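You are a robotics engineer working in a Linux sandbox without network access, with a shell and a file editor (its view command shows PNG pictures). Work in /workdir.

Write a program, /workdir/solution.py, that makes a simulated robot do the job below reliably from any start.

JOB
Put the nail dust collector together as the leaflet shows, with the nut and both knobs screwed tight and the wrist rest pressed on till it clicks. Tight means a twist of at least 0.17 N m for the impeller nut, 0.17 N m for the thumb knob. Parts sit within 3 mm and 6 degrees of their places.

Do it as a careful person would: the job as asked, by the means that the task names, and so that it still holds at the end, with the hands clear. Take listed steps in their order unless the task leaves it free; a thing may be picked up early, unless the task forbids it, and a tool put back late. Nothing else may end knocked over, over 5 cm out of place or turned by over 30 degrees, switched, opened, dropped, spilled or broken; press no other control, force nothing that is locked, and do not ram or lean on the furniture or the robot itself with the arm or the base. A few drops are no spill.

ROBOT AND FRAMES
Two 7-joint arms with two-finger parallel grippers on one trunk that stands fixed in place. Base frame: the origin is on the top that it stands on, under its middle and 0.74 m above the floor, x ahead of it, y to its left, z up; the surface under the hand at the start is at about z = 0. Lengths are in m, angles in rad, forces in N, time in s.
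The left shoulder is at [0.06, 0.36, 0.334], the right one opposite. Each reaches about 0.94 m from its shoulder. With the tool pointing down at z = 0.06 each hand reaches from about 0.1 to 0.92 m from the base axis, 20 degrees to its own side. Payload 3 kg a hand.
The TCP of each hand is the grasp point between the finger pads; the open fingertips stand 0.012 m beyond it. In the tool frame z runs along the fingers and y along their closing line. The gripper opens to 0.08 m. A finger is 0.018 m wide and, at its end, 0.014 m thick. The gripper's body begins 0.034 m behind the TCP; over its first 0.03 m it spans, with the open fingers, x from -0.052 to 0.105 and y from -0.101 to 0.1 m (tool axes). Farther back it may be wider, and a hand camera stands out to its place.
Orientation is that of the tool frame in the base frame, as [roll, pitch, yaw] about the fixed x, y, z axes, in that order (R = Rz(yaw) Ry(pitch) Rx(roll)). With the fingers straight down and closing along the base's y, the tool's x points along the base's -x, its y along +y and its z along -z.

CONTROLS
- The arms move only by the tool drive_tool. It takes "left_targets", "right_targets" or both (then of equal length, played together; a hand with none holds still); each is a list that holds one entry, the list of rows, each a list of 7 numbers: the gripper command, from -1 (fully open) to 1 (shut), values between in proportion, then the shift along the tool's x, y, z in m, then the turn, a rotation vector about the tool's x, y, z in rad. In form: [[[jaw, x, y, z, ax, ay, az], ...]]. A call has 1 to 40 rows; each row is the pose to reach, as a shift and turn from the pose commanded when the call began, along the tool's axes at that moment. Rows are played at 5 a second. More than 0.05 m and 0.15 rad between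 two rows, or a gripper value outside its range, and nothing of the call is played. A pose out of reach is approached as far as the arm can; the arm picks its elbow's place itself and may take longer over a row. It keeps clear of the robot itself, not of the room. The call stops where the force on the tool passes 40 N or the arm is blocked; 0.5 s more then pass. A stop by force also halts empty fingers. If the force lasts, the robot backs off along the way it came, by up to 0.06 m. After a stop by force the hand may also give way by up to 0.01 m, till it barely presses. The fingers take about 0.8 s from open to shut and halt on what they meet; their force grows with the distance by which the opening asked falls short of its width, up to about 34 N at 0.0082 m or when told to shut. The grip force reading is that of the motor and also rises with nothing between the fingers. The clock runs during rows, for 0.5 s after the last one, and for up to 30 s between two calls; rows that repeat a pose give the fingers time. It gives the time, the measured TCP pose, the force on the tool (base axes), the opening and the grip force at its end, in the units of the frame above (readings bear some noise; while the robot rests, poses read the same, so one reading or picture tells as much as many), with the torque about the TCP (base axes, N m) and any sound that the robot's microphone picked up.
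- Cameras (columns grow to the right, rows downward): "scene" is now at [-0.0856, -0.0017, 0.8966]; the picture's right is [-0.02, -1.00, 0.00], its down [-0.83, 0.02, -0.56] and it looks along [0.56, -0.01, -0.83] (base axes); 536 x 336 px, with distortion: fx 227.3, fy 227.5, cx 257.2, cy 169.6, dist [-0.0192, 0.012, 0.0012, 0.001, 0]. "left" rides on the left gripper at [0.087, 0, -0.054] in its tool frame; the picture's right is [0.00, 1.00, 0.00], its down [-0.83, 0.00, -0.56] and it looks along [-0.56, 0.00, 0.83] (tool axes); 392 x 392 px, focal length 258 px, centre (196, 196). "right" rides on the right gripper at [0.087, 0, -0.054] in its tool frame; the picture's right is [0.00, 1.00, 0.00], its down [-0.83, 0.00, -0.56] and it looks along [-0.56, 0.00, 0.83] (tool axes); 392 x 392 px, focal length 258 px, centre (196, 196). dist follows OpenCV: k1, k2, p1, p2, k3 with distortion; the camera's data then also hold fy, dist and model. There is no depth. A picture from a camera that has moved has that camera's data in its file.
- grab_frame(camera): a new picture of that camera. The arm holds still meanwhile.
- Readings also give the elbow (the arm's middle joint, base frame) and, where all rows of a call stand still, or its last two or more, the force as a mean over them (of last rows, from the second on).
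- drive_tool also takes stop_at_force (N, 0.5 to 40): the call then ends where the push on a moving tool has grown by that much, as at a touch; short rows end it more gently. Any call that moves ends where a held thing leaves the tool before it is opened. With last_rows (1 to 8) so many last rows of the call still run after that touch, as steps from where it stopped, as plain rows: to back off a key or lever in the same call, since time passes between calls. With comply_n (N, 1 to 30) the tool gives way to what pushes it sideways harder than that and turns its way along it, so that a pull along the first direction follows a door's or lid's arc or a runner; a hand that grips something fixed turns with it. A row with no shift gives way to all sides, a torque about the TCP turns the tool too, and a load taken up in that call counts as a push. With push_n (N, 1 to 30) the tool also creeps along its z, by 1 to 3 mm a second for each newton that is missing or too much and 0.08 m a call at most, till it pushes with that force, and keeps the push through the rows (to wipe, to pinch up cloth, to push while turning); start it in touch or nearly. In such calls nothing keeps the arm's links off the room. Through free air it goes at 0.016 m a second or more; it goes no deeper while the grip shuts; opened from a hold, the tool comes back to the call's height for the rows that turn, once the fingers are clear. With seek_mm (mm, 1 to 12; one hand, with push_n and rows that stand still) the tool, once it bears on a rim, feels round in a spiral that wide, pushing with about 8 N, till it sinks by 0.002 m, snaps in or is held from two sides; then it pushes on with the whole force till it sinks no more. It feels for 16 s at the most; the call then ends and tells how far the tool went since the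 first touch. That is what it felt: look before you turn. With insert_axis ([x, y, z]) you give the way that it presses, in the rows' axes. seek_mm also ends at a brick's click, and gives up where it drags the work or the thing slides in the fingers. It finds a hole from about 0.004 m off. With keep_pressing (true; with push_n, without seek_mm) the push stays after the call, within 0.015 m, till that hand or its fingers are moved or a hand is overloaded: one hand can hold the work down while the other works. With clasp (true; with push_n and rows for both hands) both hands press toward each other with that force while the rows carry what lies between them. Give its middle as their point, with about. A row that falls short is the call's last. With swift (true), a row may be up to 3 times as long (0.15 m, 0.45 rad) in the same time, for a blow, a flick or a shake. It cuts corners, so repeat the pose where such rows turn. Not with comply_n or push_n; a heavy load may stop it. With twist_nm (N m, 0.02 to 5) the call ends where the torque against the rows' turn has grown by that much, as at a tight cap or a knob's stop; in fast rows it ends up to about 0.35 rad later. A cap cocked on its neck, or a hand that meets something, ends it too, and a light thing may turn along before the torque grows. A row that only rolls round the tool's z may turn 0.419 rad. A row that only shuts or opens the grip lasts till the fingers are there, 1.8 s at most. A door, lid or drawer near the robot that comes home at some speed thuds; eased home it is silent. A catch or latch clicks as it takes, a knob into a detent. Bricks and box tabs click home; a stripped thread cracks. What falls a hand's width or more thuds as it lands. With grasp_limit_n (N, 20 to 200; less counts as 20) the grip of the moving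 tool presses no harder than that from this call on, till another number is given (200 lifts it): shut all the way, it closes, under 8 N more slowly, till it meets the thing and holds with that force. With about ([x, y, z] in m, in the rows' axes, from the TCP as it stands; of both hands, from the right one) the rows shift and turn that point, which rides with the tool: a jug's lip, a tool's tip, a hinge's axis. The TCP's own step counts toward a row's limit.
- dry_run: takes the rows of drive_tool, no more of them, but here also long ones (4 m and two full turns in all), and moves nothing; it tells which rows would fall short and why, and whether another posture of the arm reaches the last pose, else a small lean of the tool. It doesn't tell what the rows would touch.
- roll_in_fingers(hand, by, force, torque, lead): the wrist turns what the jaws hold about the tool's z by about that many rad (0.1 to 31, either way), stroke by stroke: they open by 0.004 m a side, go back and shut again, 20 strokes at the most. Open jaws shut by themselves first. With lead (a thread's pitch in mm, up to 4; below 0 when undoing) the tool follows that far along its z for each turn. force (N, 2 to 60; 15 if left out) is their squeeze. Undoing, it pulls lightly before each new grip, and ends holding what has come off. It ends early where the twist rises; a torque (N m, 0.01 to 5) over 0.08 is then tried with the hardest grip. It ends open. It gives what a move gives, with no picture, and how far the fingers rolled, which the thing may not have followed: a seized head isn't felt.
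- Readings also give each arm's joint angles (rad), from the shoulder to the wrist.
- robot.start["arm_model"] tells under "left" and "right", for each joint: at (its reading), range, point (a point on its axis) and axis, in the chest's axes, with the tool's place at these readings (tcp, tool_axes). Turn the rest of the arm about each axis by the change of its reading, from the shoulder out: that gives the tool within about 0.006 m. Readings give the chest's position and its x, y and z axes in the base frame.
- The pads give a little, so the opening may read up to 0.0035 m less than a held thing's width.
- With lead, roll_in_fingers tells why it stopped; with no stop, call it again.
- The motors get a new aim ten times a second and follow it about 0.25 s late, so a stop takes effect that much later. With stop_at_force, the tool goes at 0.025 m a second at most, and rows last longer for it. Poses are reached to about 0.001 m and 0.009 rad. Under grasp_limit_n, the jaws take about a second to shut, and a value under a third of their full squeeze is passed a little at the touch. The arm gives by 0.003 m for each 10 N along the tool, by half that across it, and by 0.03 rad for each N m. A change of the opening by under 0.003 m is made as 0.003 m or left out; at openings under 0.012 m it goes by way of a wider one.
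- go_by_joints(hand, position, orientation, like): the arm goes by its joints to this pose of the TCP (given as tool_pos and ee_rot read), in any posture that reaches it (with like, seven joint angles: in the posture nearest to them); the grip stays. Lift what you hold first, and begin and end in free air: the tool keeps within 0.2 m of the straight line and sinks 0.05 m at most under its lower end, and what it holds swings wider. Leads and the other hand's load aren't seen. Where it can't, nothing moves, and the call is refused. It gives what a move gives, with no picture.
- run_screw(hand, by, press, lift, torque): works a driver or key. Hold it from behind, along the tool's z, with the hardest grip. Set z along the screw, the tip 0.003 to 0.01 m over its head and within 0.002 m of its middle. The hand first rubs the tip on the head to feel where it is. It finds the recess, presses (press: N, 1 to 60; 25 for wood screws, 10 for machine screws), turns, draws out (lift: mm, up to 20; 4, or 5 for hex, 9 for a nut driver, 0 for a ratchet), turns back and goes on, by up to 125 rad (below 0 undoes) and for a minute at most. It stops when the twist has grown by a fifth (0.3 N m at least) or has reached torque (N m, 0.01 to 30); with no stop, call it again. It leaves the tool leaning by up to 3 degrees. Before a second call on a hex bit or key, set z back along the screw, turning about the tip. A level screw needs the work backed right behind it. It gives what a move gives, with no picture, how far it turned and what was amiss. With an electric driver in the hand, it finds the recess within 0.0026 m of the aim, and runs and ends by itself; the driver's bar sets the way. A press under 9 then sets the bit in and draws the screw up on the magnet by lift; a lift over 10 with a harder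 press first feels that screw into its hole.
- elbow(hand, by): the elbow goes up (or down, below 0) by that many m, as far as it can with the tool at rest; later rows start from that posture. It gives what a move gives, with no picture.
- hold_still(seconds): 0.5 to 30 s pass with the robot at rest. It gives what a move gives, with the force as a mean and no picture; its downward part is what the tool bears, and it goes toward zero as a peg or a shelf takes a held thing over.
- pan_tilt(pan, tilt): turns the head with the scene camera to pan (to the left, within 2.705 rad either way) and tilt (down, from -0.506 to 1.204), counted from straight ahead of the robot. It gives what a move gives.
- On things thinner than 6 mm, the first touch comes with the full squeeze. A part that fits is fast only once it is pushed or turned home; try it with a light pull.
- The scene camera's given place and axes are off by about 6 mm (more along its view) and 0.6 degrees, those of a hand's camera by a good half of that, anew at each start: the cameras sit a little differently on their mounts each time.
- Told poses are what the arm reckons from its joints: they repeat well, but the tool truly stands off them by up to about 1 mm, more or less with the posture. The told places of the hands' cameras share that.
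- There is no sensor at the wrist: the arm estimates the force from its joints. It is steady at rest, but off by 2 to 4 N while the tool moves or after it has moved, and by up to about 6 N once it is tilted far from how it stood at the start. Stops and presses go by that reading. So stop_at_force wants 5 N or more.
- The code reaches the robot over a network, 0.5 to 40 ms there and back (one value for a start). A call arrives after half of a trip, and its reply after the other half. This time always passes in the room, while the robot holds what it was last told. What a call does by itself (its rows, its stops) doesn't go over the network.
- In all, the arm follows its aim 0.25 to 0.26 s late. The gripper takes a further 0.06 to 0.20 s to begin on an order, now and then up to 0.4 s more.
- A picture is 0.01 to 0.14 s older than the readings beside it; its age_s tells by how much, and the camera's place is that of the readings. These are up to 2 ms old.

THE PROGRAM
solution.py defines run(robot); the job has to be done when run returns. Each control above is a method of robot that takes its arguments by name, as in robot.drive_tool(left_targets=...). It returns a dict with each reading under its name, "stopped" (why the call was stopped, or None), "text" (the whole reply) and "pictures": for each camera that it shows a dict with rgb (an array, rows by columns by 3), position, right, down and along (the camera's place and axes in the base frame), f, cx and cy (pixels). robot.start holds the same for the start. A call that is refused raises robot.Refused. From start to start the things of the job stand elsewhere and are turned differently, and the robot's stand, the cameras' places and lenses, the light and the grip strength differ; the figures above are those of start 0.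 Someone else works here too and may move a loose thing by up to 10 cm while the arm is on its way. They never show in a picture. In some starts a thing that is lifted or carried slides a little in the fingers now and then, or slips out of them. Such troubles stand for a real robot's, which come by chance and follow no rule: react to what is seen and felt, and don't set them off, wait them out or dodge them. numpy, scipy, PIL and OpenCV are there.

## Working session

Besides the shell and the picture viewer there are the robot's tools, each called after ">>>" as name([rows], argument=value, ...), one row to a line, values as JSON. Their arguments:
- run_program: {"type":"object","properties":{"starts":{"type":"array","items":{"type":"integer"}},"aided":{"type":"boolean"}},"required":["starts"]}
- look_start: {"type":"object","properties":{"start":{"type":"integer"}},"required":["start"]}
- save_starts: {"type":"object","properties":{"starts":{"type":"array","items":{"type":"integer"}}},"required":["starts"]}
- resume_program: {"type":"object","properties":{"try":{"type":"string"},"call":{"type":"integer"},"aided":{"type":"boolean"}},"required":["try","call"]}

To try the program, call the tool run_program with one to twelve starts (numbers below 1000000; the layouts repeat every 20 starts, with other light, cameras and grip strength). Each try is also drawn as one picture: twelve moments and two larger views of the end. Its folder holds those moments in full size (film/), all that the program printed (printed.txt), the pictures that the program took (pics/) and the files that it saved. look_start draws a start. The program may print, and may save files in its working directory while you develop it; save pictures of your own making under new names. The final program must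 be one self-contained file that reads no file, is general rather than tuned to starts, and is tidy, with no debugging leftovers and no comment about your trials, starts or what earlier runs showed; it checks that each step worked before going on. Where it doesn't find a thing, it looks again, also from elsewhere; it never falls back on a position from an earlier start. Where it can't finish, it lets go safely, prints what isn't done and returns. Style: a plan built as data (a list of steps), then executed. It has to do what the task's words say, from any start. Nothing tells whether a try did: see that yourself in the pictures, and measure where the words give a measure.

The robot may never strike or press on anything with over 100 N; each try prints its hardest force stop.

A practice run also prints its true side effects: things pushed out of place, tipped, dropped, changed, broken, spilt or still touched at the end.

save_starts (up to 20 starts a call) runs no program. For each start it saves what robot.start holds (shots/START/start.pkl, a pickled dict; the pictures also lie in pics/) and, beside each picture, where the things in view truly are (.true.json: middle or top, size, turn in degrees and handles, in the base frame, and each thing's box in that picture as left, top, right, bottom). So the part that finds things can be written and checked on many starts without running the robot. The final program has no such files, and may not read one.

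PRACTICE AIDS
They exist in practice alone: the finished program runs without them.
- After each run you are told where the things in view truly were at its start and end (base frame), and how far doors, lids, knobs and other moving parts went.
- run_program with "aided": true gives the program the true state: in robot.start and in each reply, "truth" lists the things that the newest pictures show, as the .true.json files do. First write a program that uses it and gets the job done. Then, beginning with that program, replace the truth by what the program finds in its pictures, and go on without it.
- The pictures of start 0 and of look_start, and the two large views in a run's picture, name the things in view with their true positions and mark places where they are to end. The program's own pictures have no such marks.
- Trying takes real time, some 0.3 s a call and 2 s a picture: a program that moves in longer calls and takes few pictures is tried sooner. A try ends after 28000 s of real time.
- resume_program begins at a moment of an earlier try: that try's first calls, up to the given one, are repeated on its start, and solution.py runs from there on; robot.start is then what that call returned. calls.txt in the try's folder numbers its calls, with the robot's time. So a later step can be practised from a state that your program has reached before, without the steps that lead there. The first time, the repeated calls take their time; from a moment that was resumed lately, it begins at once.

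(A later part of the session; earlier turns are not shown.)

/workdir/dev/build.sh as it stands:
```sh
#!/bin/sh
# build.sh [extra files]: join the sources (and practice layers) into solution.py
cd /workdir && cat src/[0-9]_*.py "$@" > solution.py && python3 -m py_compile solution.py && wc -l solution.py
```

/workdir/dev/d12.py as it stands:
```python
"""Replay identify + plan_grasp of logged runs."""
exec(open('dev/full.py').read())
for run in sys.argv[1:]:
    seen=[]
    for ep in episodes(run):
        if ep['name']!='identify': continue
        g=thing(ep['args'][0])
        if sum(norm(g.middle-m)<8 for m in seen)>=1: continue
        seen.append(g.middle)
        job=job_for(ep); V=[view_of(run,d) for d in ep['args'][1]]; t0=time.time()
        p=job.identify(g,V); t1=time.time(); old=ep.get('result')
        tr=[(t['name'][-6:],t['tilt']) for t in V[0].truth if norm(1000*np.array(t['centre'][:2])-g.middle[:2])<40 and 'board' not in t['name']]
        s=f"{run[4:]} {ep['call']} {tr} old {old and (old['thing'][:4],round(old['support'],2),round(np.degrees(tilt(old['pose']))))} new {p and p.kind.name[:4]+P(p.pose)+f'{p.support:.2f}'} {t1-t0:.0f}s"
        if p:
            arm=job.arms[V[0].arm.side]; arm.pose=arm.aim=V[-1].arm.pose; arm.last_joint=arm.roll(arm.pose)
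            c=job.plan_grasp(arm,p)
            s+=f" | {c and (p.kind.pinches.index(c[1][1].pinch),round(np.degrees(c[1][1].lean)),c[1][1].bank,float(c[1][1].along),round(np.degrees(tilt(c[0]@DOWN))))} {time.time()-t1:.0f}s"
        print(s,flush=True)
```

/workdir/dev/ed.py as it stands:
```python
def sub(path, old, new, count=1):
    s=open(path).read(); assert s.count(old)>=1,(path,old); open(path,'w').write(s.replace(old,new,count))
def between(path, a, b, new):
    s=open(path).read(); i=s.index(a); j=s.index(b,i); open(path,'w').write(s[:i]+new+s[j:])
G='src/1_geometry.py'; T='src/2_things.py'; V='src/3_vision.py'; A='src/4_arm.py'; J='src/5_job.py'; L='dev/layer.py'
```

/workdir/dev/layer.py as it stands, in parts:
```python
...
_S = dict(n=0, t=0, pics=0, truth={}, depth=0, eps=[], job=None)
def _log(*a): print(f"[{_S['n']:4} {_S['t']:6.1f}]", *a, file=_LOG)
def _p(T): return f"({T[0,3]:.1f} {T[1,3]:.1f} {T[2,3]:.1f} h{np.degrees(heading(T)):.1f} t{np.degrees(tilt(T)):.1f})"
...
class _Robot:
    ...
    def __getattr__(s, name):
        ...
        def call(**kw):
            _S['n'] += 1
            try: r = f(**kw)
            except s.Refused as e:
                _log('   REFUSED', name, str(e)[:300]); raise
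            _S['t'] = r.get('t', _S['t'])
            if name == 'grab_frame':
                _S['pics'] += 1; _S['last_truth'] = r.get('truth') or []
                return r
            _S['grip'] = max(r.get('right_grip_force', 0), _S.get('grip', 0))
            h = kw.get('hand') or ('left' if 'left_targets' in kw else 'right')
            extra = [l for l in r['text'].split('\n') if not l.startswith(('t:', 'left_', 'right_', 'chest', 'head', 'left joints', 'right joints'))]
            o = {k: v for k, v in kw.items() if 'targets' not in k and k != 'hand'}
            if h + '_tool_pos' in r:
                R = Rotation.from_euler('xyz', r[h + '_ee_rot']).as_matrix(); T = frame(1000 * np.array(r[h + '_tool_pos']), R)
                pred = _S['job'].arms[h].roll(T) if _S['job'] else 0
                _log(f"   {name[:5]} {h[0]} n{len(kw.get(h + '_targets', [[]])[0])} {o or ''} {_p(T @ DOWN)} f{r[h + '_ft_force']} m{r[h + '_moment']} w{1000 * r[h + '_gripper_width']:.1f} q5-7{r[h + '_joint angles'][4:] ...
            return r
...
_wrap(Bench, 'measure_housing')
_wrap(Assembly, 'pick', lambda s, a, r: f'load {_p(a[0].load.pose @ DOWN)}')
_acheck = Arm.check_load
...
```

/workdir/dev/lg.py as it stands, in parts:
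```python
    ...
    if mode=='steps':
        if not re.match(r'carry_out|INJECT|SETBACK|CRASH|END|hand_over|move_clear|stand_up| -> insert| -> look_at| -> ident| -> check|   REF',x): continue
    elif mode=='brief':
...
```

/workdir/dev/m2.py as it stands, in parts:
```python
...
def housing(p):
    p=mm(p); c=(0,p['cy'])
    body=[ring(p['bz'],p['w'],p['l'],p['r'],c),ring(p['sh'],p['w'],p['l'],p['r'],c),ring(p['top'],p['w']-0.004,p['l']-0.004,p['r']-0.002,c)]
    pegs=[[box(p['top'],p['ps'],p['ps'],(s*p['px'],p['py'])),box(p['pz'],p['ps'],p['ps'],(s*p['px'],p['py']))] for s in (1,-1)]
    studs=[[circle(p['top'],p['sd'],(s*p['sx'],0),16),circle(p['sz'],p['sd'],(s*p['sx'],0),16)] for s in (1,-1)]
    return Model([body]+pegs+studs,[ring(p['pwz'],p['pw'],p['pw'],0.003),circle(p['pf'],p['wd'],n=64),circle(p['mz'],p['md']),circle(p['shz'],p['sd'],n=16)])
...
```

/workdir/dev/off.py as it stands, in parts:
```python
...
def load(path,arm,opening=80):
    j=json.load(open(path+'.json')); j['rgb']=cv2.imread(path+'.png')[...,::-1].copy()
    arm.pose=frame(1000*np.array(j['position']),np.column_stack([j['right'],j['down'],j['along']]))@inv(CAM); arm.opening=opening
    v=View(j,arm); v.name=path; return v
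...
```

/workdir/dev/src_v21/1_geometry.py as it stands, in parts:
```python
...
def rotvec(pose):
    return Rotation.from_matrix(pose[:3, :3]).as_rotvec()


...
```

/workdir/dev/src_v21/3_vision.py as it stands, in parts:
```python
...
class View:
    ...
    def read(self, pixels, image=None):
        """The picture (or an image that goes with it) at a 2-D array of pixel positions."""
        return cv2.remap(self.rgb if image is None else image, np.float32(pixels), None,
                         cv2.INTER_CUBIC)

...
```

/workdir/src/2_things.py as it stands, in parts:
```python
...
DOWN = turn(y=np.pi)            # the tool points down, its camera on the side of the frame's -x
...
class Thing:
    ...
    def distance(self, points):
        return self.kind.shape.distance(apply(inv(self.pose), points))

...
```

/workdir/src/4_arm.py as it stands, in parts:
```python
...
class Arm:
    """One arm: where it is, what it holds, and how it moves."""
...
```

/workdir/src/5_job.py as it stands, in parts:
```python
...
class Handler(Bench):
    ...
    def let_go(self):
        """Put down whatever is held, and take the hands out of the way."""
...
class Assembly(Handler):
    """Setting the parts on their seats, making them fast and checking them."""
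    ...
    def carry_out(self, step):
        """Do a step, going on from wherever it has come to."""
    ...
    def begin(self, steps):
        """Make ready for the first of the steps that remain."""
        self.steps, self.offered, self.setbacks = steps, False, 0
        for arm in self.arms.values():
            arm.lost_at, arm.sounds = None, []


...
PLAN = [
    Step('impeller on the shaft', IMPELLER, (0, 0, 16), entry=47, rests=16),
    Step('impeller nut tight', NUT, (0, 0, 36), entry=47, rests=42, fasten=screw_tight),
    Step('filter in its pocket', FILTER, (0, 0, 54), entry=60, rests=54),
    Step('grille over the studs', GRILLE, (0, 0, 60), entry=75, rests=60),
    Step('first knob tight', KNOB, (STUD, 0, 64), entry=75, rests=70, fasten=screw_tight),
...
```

View /workdir/pics/d11.png

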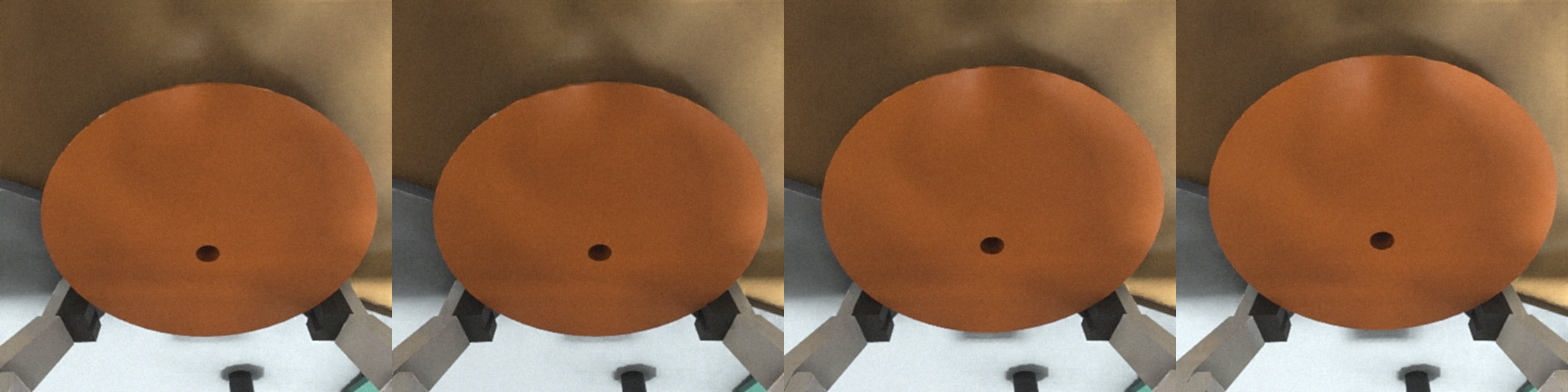

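```bash
cd /workdir && cat > dev/tumble.py <<'E'


# ================= practice-only: drop parts over the housing again and again =================
_I = dict(armed=False, drops=0, dice=None)
_drive, _insert = Arm.drive, Assembly.insert
class _Done(Exception): pass
def _iinsert(s, arm, step):
    if _I['drops'] >= _I['want'] and step.kind.small: raise _Done
    _I['armed'] = _I['drops'] < _I['want']
    try: return _insert(s, arm, step)
    finally: _I['armed'] = False
def _idrive(arm, poses, **o):
    if arm.load and _I['armed'] and not o:
        job = _S['job']; r = min(arm.load.kind.shape.radius, 50) * 0.5
        near = [i for i, p in enumerate(poses) if job.housing.distance([*p[:2, 3], 30]) < r and norm(p[:2, 3] - arm.aim[:2, 3]) > 5]
        if near:
            _I['armed'] = False; _I['drops'] += 1; k = max(int(_I['dice'].choice(near[:3])), 1); _log('INJECT', arm.load.kind.name, poses[min(k, len(poses) - 1)][:3, 3])
            poses = (poses + poses[-1:])[:k + 1]
            rows = [[1.0 if i < k - 1 else float(max(1 - (arm.opening + 14) / 40, -1)), *(c[:3, 3] / 1000).tolist(), *rotvec(c).tolist()] for i, c in enumerate(inv(arm.aim) @ np.array(poses + poses[-1:]))]
            arm.robot.drive_tool(**{arm.side + '_targets': [rows]}); arm.aim = poses[-1]
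            return _drive(arm, [arm.aim] * 2)
    return _drive(arm, poses, **o)
Assembly.insert, Arm.drive = _iinsert, _idrive
def _tumble(robot):
    job = Assembly(robot)
    _I['dice'] = np.random.default_rng(int(abs(robot.start['left_tool_pos'][0]) * 1e4 + abs(robot.start['right_tool_pos'][1]) * 1e6))
    left = list(PLAN)
    for n, want in _ORDER:
        step = PLAN[n]; _I.update(drops=0, want=want)
        job.begin([step] + [s for s in left if s is not step])
        while job.setbacks < 3:
            before = _I['drops']
            try:
                job.carry_out(step); left.remove(step); _log('RESULT', step.kind.name, 'fitted after drops', _I['drops']); break
            except _Done:
                job.let_go(); _log('RESULT', step.kind.name, 'held after drops', _I['drops']); break
            except Setback as e:
                job.setbacks = 0 if _I['drops'] > before else job.setbacks + 1
                job.let_go()
        else: _log('RESULT', step.kind.name, 'FAILED after drops', _I['drops'])
    job.let_go()
_run = _tumble
_ORDER = [(0, 3), (6, 3), (2, 2), (3, 2)]
E
python3 - <<'E'
exec(open('/workdir/dev/ed.py').read())
import os; os.chdir('/workdir')
sub(L,"            _S['grip'] = max(","            if name == 'dry_run':\n                if 'every row' not in r['text']: _log('   DRY', r['text'][:260])\n                return r\n            _S['grip'] = max(")
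sub(L,"f'load {_p(a[0].load.pose @ DOWN)}')","f'load {_p(a[0].load.pose @ DOWN)} pinch {a[1].kind.pinches.index(a[4].pinch)} lean {np.degrees(a[4].lean):.0f} bank {a[4].bank} along {a[4].along}')")
sub('dev/lg.py',"carry_out|INJECT|","carry_out|RESULT| -> pick|   DRY|   go_by|INJECT|")
E
dev/build.sh dev/layer.py dev/tumble.py; python3 dev/d12.py 021_start19 021_start25 | grep -v "None new None" | head -5;  python3 dev/d12.py 021_start14 | tail -1
```

```text
1637 solution.py
start19 58 [('peller', 0)] old ('impe', np.float64(0.85), 0) new impe(423.2 -347.4 6.0 h0.0 t0.0)0.85 2s | (0, 0, 0, -0.0, 0) 0s
start19 120 [('peller', 24)] old ('impe', np.float64(0.85), 24) new impe(417.7 -156.1 18.6 h0.8 t23.7)0.85 3s | (0, 15, 0, -0.0, 9) 0s
start19 183 [('b knob', 0)] old ('knob', np.float64(0.66), 0) new knob(501.6 -381.7 5.8 h0.0 t0.0)0.66 2s | (0, 0, 0, -0.0, 0) 0s
start19 189 [('er nut', 37)] old ('nut', np.float64(0.6), 35) new nut(406.2 -257.9 5.9 h1.5 t35.2)0.60 2s | (0, -30, 0, -0.0, 6) 0s
start19 259 [('b knob', 180)] old ('knob', np.float64(0.76), 180) new knob(434.1 -130.8 27.1 h96.1 t179.8)0.76 3s | (1, 30, 0, -0.0, 30) 0s
start14 1087 [('t rest', 180)] old ('wris', np.float64(0.83), 0) new wris(710.0 -161.8 22.3 h58.1 t177.7)0.82 1s | (1, 15, 0, -20.0, 15) 0s
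```

```bash
cd /workdir && ls -la . dev src && wc -l src/* solution.py && cat dev/build.sh && cat dev/tumble.py
```

```text
.:
total 120
drwxr-xr-x 10 agent agent  4096 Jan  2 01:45 .
drwxr-xr-x 22 root  root   4096 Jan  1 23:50 ..
drwxr-xr-x  2 agent agent  4096 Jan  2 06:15 __pycache__
drwxr-xr-x  5 agent agent  4096 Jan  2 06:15 dev
drwxr-xr-x  2 agent agent  4096 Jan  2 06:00 pics
drwxr-xr-x 68 agent agent  4096 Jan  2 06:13 runs
drwxr-xr-x 22 agent agent  4096 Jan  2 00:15 shots
-rw-r--r--  1 agent agent 79690 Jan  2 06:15 solution.py
drwxr-xr-x  2 agent agent  4096 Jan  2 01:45 src
drwxr-xr-x  3 agent agent  4096 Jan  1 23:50 start0
drwxr-xr-x  2 agent agent  4096 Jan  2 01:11 sv

dev:
total 260
drwxr-xr-x  5 agent agent  4096 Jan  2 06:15 .
drwxr-xr-x 10 agent agent  4096 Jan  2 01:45 ..
-rwxr-xr-x  1 agent agent   203 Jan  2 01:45 build.sh
-rw-r--r--  1 agent agent   633 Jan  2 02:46 crops.py
-rw-r--r--  1 agent agent  2238 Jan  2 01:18 cs.py
-rw-r--r--  1 agent agent   657 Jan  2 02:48 d1.py
-rw-r--r--  1 agent agent  1168 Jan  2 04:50 d10.py
-rw-r--r--  1 agent agent   495 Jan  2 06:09 d11.py
-rw-r--r--  1 agent agent  1192 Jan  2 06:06 d12.py
-rw-r--r--  1 agent agent  1082 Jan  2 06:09 d13.py
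-rw-r--r--  1 agent agent   557 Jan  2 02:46 d2.py
-rw-r--r--  1 agent agent   551 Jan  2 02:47 d3.py
-rw-r--r--  1 agent agent   496 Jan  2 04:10 d4.py
-rw-r--r--  1 agent agent  1586 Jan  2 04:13 d5.py
-rw-r--r--  1 agent agent  1294 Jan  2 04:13 d6.py
-rw-r--r--  1 agent agent  1311 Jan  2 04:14 d7.py
-rw-r--r--  1 agent agent  1275 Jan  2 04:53 d8.py
-rw-r--r--  1 agent agent   859 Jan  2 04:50 d9.py
-rw-r--r--  1 agent agent   382 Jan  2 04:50 ed.py
-rw-r--r--  1 agent agent  2422 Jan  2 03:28 full.py
-rw-r--r--  1 agent agent  6714 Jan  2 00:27 geo.py
-rw-r--r--  1 agent agent  1431 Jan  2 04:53 inject.py
-rw-r--r--  1 agent agent 73412 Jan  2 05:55 last_solution.py
-rw-r--r--  1 agent agent  7198 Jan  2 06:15 layer.py
-rw-r--r--  1 agent agent  1266 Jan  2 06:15 lg.py
-rw-r--r--  1 agent agent  1296 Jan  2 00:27 m1.py
-rw-r--r--  1 agent agent  3792 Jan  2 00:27 m2.py
-rw-r--r--  1 agent agent   737 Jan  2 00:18 mont.py
-rw-r--r--  1 agent agent  1965 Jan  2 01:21 off.py
-rw-r--r--  1 agent agent  2081 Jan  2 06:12 resume.py
drwxr-xr-x  2 agent agent  4096 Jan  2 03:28 src_v1
drwxr-xr-x  2 agent agent  4096 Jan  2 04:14 src_v2
drwxr-xr-x  2 agent agent  4096 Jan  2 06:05 src_v21
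-rw-r--r--  1 agent agent   906 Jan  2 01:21 t1.py
-rw-r--r--  1 agent agent  1910 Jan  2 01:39 t2.py
-rw-r--r--  1 agent agent  2339 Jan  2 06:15 tumble.py
-rw-r--r--  1 agent agent  1359 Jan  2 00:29 x1.py
-rw-r--r--  1 agent agent  1474 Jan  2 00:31 x2.py
-rw-r--r--  1 agent agent  3380 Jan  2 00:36 x3.py
-rw-r--r--  1 agent agent  1209 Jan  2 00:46 x4.py
-rw-r--r--  1 agent agent   619 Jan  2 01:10 x5.py
-rw-r--r--  1 agent agent   615 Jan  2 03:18 x6.py
-rw-r--r--  1 agent agent  2977 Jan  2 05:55 x7.py
-rw-r--r--  1 agent agent  4034 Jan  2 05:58 x8.py
-rw-r--r--  1 agent agent   777 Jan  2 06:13 x9.py
-rw-r--r--  1 agent agent  3149 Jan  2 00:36 xlib.py

src:
total 88
drwxr-xr-x  2 agent agent  4096 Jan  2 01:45 .
drwxr-xr-x 10 agent agent  4096 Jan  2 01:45 ..
-rw-r--r--  1 agent agent  6732 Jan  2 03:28 1_geometry.py
-rw-r--r--  1 agent agent  8919 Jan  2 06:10 2_things.py
-rw-r--r--  1 agent agent 10825 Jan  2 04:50 3_vision.py
-rw-r--r--  1 agent agent  9810 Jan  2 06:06 4_arm.py
-rw-r--r--  1 agent agent 33867 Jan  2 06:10 5_job.py
   171 src/1_geometry.py
   214 src/2_things.py
   215 src/3_vision.py
   204 src/4_arm.py
   681 src/5_job.py
  1637 solution.py
  3122 total
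#!/bin/sh
# build.sh [extra files]: join the sources (and practice layers) into solution.py
cd /workdir && cat src/[0-9]_*.py "$@" > solution.py && python3 -m py_compile solution.py && wc -l solution.py


# ================= practice-only: drop parts over the housing again and again =================
_I = dict(armed=False, drops=0, dice=None)
_drive, _insert = Arm.drive, Assembly.insert
class _Done(Exception): pass
def _iinsert(s, arm, step):
    if _I['drops'] >= _I['want'] and step.kind.small: raise _Done
    _I['armed'] = _I['drops'] < _I['want']
    try: return _insert(s, arm, step)
    finally: _I['armed'] = False
def _idrive(arm, poses, **o):
    if arm.load and _I['armed'] and not o:
        job = _S['job']; r = min(arm.load.kind.shape.radius, 50) * 0.5
        near = [i for i, p in enumerate(poses) if job.housing.distance([*p[:2, 3], 30]) < r and norm(p[:2, 3] - arm.aim[:2, 3]) > 5]
        if near:
            _I['armed'] = False; _I['drops'] += 1; k = max(int(_I['dice'].choice(near[:3])), 1); _log('INJECT', arm.load.kind.name, poses[min(k, len(poses) - 1)][:3, 3])
            poses = (poses + poses[-1:])[:k + 1]
            rows = [[1.0 if i < k - 1 else float(max(1 - (arm.opening + 14) / 40, -1)), *(c[:3, 3] / 1000).tolist(), *rotvec(c).tolist()] for i, c in enumerate(inv(arm.aim) @ np.array(poses + poses[-1:]))]
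            arm.robot.drive_tool(**{arm.side + '_targets': [rows]}); arm.aim = poses[-1]
            return _drive(arm, [arm.aim] * 2)
    return _drive(arm, poses, **o)
Assembly.insert, Arm.drive = _iinsert, _idrive
def _tumble(robot):
    job = Assembly(robot)
    _I['dice'] = np.random.default_rng(int(abs(robot.start['left_tool_pos'][0]) * 1e4 + abs(robot.start['right_tool_pos'][1]) * 1e6))
    left = list(PLAN)
    for n, want in _ORDER:
        step = PLAN[n]; _I.update(drops=0, want=want)
        job.begin([step] + [s for s in left if s is not step])
        while job.setbacks < 3:
            before = _I['drops']
            try:
                job.carry_out(step); left.remove(step); _log('RESULT', step.kind.name, 'fitted after drops', _I['drops']); break
            except _Done:
                job.let_go(); _log('RESULT', step.kind.name, 'held after drops', _I['drops']); break
            except Setback as e:
                job.setbacks = 0 if _I['drops'] > before else job.setbacks + 1
                job.let_go()
        else: _log('RESULT', step.kind.name, 'FAILED after drops', _I['drops'])
    job.let_go()
_run = _tumble
_ORDER = [(0, 3), (6, 3), (2, 2), (3, 2)]
```

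```bash
cd /workdir && cat src/1_geometry* src/2_things*
```

```text
"""Put the nail dust collector together with two arms and their hand cameras.

Things are found in pictures from above and measured by fitting their edges in closer
ones. Each step of PLAN fetches a part, sets it on its seat, makes it fast and checks it;
a step that meets a setback begins again from what the cameras then show.

Lengths are in mm, angles in rad, and poses are 4 x 4 matrices.
"""
import copy
import itertools
from dataclasses import dataclass
from functools import lru_cache
from typing import Callable, Optional

import cv2
import numpy as np
from numpy.linalg import inv, norm
from scipy.spatial.transform import Rotation


class Setback(Exception):
    """Something did not go as it should; the step can be tried again."""


# ---------------------------------------------------------------- poses and shapes

def shift(x=0.0, y=0.0, z=0.0):
    pose = np.eye(4)
    pose[:3, 3] = x, y, z
    return pose


def turn(x=0.0, y=0.0, z=0.0):
    """The pose that turns by this rotation vector."""
    pose = np.eye(4)
    pose[:3, :3] = Rotation.from_rotvec([x, y, z]).as_matrix()
    return pose


def frame(position, axes):
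    pose = shift(*position)
    pose[:3, :3] = Rotation.from_matrix(axes).as_matrix()
    return pose


def apply(pose, points):
    return np.asarray(points, float) @ pose[:3, :3].T + pose[:3, 3]


def rotvec(pose):
    return Rotation.from_matrix(pose[:3, :3]).as_rotvec()


def tilt(pose):
    """The angle between the pose's z axis and that of its frame."""
    return np.arccos(np.clip(pose[2, 2], -1, 1))


def swing(pose):
    """The shortest turn that takes the frame's z axis to the pose's."""
    axis = np.array([-pose[1, 2], pose[0, 2], 0.0])
    return turn(*axis / norm(axis) * tilt(pose)) if norm(axis) > 1e-9 else turn(y=tilt(pose))


def heading(pose):
    """The turn about its own z axis that the pose has beside its swing."""
    return rotvec(inv(swing(pose)) @ pose)[2]


def level(pose):
    return shift(*pose[:3, 3]) @ turn(z=heading(pose))


def unit(vector):
    return vector / norm(vector)


def around(count):
    return np.arange(count) * 2 * np.pi / count


def circle(z, diameter, x=0.0, y=0.0, corners=24):
    radius = diameter / 2 * (1 + (np.pi / corners) ** 2 / 3)
    angles = around(corners)
    return np.column_stack([x + radius * np.cos(angles), y + radius * np.sin(angles),
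                            np.full(corners, z)])


def oblong(z, length, width, radius=0.0, x=0.0, y=0.0):
    """A level rectangle with rounded corners, anticlockwise."""
    points = []
    for quarter, (sx, sy) in enumerate(((1, 1), (-1, 1), (-1, -1), (1, -1))):
        for angle in (quarter + np.linspace(0, 1, 5 if radius else 1)) * np.pi / 2:
            points.append([x + sx * (length / 2 - radius) + radius * np.cos(angle),
                           y + sy * (width / 2 - radius) + radius * np.sin(angle), z])
    return np.array(points)


def rod(bottom, top, *args, **kwargs):
    return [circle(z, *args, **kwargs) for z in (bottom, top)]


def block(bottom, top, *args, **kwargs):
    return [oblong(z, *args, **kwargs) for z in (bottom, top)]


class Shape:
    """Convex solids less convex hollows, each a stack of rings, and lines on their faces."""

    def __init__(self, solids, hollows=(), lines=()):
        up = np.array([0.0, 0.0, 1.0])
        self.solids, self.hollows, edges = [], [], []
        for number, rings in enumerate([*solids, *hollows]):
            rings = np.array(rings)
            ahead = np.roll(rings, -1, axis=1)
            sides = np.cross(ahead[:-1] - rings[:-1], rings[1:] - rings[:-1])
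            sides /= norm(sides, axis=2, keepdims=True)
            normals = np.vstack([*sides, -up, up])
            offsets = (normals * np.vstack([*rings[:-1], rings[0, 0], rings[-1, 0]])).sum(1)
            if number >= len(solids):
                self.hollows.append((normals, offsets))
                continue
            self.solids.append((normals, offsets))
            cap = np.broadcast_to(up, rings[:1].shape)
            faces = np.concatenate([-cap, sides, cap])
            edges += [np.stack([rings, ahead, faces[:-1], faces[1:]], 2).reshape(-1, 4, 3),
                      np.stack([rings[:-1], rings[1:], np.roll(sides, 1, axis=1), sides],
                               2).reshape(-1, 4, 3)]
        for line in lines:
            cap = np.broadcast_to(up, line.shape)
            edges.append(np.stack([line, np.roll(line, -1, axis=0), cap, -cap], 1))
        self.start, self.end, self.face, self.next_face = np.vstack(edges).transpose(1, 0, 2)
        self.middle = (self.start.min(0) + self.start.max(0)) / 2
        self.radius = norm(self.start - self.middle, axis=1).max()
        self.points = np.vstack([self.along(7)[0], np.unique(self.start, axis=0)])

    def along(self, spacing, chosen=slice(None)):
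        """Points at this spacing along the chosen edges, and the edges' directions there."""
        start, run = self.start[chosen], (self.end - self.start)[chosen]
        length = norm(run, axis=1)
        reached = np.concatenate([[0], np.cumsum(length)])
        way = np.arange(spacing / 2, reached[-1], spacing)
        edge = np.searchsorted(reached, way) - 1
        direction = run[edge] / length[edge, None]
        return start[edge] + direction * (way - reached[edge])[:, None], direction

    def outline(self, eye, spacing):
        """Points and directions along the silhouettes, sharp edges and lines seen from eye."""
        facing = ((eye - self.start) * self.face).sum(1) > 0
        next_facing = ((eye - self.start) * self.next_face).sum(1) > 0
        sharp = (self.face * self.next_face).sum(1) < 0.5
        return self.along(spacing, (facing != next_facing) | (facing & sharp))

    def distance(self, points):
        """About how far the points are outside the shape."""
        result = np.min([(points @ n.T - d).max(-1) for n, d in self.solids], axis=0)
        for normals, offsets in self.hollows:
            result = np.maximum(result, -(points @ normals[:-1].T - offsets[:-1]).max(-1))
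        return result

    def hides(self, points, eye):
        """Whether the shape stands between each point and the eye."""
        thickness = np.zeros(len(points))
        for sign, bodies in ((1, self.solids), (-1, self.hollows)):
            for normals, offsets in bodies:
                rate = (eye - points) @ normals.T + 1e-9
                crossing = (offsets - 0.3 * sign - points @ normals.T) / rate
                enters = np.where(rate < 0, crossing, 0).max(1)
                leaves = np.where(rate > 0, crossing, 1).min(1)
                thickness += sign * np.maximum(leaves - enters, 0)
        return thickness * norm(eye - points, axis=1) > 0.2


# ---------------------------------------------------------------- the things of the job

DOWN = turn(y=np.pi)            # the tool points down, its camera on the side of the frame's -x
ALL_ROUND = [turn(z=angle) for angle in around(24)]
PLAY = 12                       # how much wider than a part the fingers open to go round it


@dataclass(eq=False)
class Pinch:
    """Two opposite faces by which a thing can be taken."""
    tips: np.ndarray            # the deepest place of the fingertips, with the tool's axes
    width: float
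    slack: float = 0.0          # how far along the tool's x the fingers may lie from there


def from_above(z, *sizes):
    return [Pinch(shift(z=z) @ DOWN, *sizes)]


def from_below(z, *sizes):
    return [Pinch(shift(z=z), *sizes)]


def from_side(yaw, reach, z, *sizes):
    return [Pinch(turn(z=yaw) @ shift(0, reach, z) @ turn(x=np.pi / 2) @ turn(z=roll), *sizes)
            for roll in around(2)]


@dataclass(frozen=True)
class Grip:
    """A way to use a pinch: leaning about the closing line, banking across it, or off centre."""
    pinch: Pinch
    lean: float = 0.0
    bank: float = 0.0
    along: float = 0.0

    @property
    def opening(self):
        return self.pinch.width + PLAY

    @property
    def pads(self):
        """The place between the pads in the part's frame, with the axes of the pinch."""
        depth = (8 * abs(np.cos(self.lean)) + 9 * abs(np.sin(self.lean))
                 + self.opening / 2 * abs(self.bank))
        return self.pinch.tips @ shift(self.along, 0, -depth)

    @property
    def pose(self):
        """The tool's pose in the part's frame."""
        return self.pads @ turn(y=self.lean) @ turn(x=self.bank) @ shift(z=-4)


@dataclass(eq=False)
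class Kind:
    """A sort of thing. Its frame has the origin under its middle and z up, as assembled."""
    name: str
    shape: Shape
    pattern: list = ()          # rings that mark it out from above; the first has its colour
    tint: Callable = None       # from brightness, redness and blueness to 'may be its colour'
    turns: int = 0              # how often it looks the same in a full turn; 0 if it is round
    waist: float = 0.0          # the height of the middle of its widest part
    faces: int = 2              # on how many faces round its x axis it can lie
    pinches: list = ()          # it is fitted with the first of these

    @property
    def small(self):
        return self.shape.radius < 25

    @property
    def grip(self):
        return Grip(self.pinches[0])

    @property
    def spins(self):
        """The turns about its z axis that leave it the same."""
        return ALL_ROUND[::24 // self.turns] if self.turns else ALL_ROUND


@dataclass(eq=False)
class Thing:
    kind: Kind
    pose: np.ndarray
    support: float = 0.0        # the share of its edges that the pictures bear out
    score: float = 0.0          # the edges borne out, less a price for each one looked for
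    seen_from: np.ndarray = None

    @property
    def middle(self):
        return apply(self.pose, self.kind.shape.middle)

    def distance(self, points):
        return self.kind.shape.distance(apply(inv(self.pose), points))

    def hides(self, points, eye):
        return self.kind.shape.hides(apply(inv(self.pose), points), apply(inv(self.pose), eye))

    def covers(self, other):
        """Whether the other thing's middle lies within this one's outline, seen from above."""
        return bool(self.distance([*other.middle[:2], self.pose[2, 3] + 2]) < 6)

    def gap(self, other, limit=25):
        """About how far apart the two things are, up to the limit."""
        for one, two in ((self, other), (other, self)):
            points = apply(one.pose, one.kind.shape.points)
            points = points[norm(points - two.middle, axis=1) < two.kind.shape.radius + limit]
            if len(points):
                limit = min(limit, two.distance(points).min())
        return limit


def grey(bright, red, blue):
    return (abs(blue) < 0.2) & (abs(red) < 0.16)


STUD, PEG_X, PEG_Y, DECK = 77.5, 50.0, -94.0, 60.0

HOUSING = Kind(
    'housing',
    Shape([block(5, 58, 184, 190, 14.7, y=-22) + [oblong(DECK, 180, 186, 12.7, y=-22)],
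           rod(16, 47, 5, corners=8),
           *[rod(DECK, 75, 5, x=side * STUD, corners=8) for side in (1, -1)],
           *[block(DECK, 68, 8, 8, x=side * PEG_X, y=PEG_Y) for side in (1, -1)]],
          hollows=[block(54, DECK, 116, 116), rod(12, 54, 103.6)],
          lines=[oblong(58.5, 116, 116, 3), circle(54, 103.6, corners=48), circle(16, 40)]),
    [oblong(58, 184, 190, 14.7, y=-22), circle(58, 103.6, corners=48)], grey, turns=1)

LEAFLET = Kind(
    'leaflet', Shape([[oblong(0, 420, 193, y=96.5), oblong(265, 420, 10, y=128)]]),
    [oblong(0, 420, 60, y=30), oblong(0, 420, 1)], grey, turns=1)

IMPELLER = Kind(
    'impeller',
    Shape([rod(0, 2, 92, corners=48), rod(2, 20, 28)], lines=[circle(0, 6.8), circle(20, 6.8)]),
    [circle(2, 92, corners=48)], lambda bright, red, blue: red + 0.6 * blue > 0.07,
    waist=1, pinches=from_above(10.5, 28) + from_side(0, 28, 5, 10))

NUT = Kind('nut', Shape([rod(2.5, 14.4, 24.5), rod(0, 2.5, 13)], lines=[circle(0, 6)]),
           waist=8.4, pinches=from_above(3.5, 24.4) + from_below(11, 24.4))

KNOB = Kind('knob', Shape([rod(14.2, 26.2, 24.5), rod(0, 14.2, 13.5)], lines=[circle(0, 6)]),
            waist=20.2, pinches=from_above(14.5, 24.4) + from_below(12.7, 13.3))

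SMALL = Kind('nut or knob', Shape([rod(0, 30, 32, corners=12)]), [circle(17, 24.4)],
             lambda bright, red, blue: bright > 0)

FILTER = Kind(
    'filter',
    Shape([block(0, 15.5, 114, 114, 3), block(15.5, 29, 35.6, 5.8)],
          lines=[oblong(15.5, 106.6, 50.4, y=side * 28.1) for side in (1, -1)]),
    [oblong(15.5, 114, 114), oblong(15.5, 106, 106)],
    lambda bright, red, blue: cv2.dilate(np.uint8(blue - red > 0.3), np.ones((21, 21))),
    turns=2, waist=7.7, pinches=from_above(17.5, 5.8, 8) + from_side(0, 40, 7.7, 15.5, 30)
    + from_side(np.pi / 2, 40, 7.7, 15.5, 30))

GRILLE = Kind(
    'grille',
    Shape([block(0, 14, 127.5, 127.5, 5), block(14, 30, 55, 19, 3), block(0, 4, 178, 21, 4)],
          lines=[circle(4, 7, x=side * STUD) for side in (1, -1)]),
    [oblong(14, 127.5, 127.5, 5), *[oblong(14, 25, 21, x=side * 76.5) for side in (1, -1)]],
    lambda bright, red, blue: (bright < 130) & (abs(blue) < 0.2),
    turns=2, waist=7, pinches=from_above(17, 19.5, 15) + from_side(0, 46, 7, 14, 30)
    + from_side(np.pi / 2, 70, 2, 4))

REST = Kind(
    'wrist rest',
    Shape([[oblong(0, 141.5, 24.5, 9), *block(4.5, 18.5, 150.3, 34, 13),
            oblong(23, 141.5, 24.5, 9)]],
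          lines=[oblong(0, 9, 9, x=side * PEG_X) for side in (1, -1)]),
    [oblong(18, 150, 34, 13.5)], lambda bright, red, blue: (red < -0.08) & (red + blue < -0.13),
    turns=2, waist=11.5, faces=4,
    pinches=from_above(12.3, 34, 40) + from_below(10.7, 34, 40) + from_side(0, 2, 11.5, 23, 44))


@lru_cache(maxsize=None)
def finger(opening, side):
    inside = side * opening / 2
    return [block(-7, 12, 18, 14, y=inside + side * 7),
            [*block(-34, -22, 21, 17, y=inside + side * 18.5),
             oblong(-7, 18, 15, y=inside + side * 7.5)]]


@lru_cache(maxsize=None)
def hand(opening):
    """The fingers, the gripper's body, its camera and the wrist, in the tool frame."""
    return Kind('hand', Shape([*finger(opening, 1), *finger(opening, -1),
                               block(-110, -34, 60, 204), block(-80, -38, 26, 28, x=-41),
                               block(-85, -34, 78, 52, x=68), rod(-270, -110, 110, corners=8)]))


def resting_poses(guess, kind, askew):
    """The ways in which a part may lie where something was spotted, askew at any height."""
    middle, leans = kind.shape.middle, [(0, 0)]
    if kind.small:
        leans += [(np.pi, 0), *itertools.product([np.pi / 2], around(8)),
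                  *itertools.product([0.55, np.pi - 0.45], around(4))]
    elif askew:
        leans += itertools.product([0.25, 0.55, 0.9, 1.3], around(8))
    sight = np.array([0, 0, 1]) if guess.seen_from is None else guess.seen_from - guess.middle
    heights = range(2, 75, 10 if kind.small else 18) if askew else [guess.pose[2, 3]]
    return [Thing(kind, shift(*(height - guess.pose[2, 3]) * sight / sight[2]) @ guess.pose
                  @ shift(z=12 if lean == np.pi / 2 else middle[2])
                  @ turn(z=way) @ turn(y=lean) @ turn(z=quarter - way) @ shift(*-middle))
            for height in heights for lean, way in leans
            for quarter in (around(4)[:2] if kind in (FILTER, GRILLE) else [0])]


def ways_up(thing, kind):
    """A part of this kind on each of its faces, with its widest part where the thing has it."""
    waist = thing.pose @ shift(z=thing.kind.waist)
    return [Thing(kind, waist @ turn(x=angle) @ shift(z=-kind.waist))
            for angle in around(kind.faces)]
```

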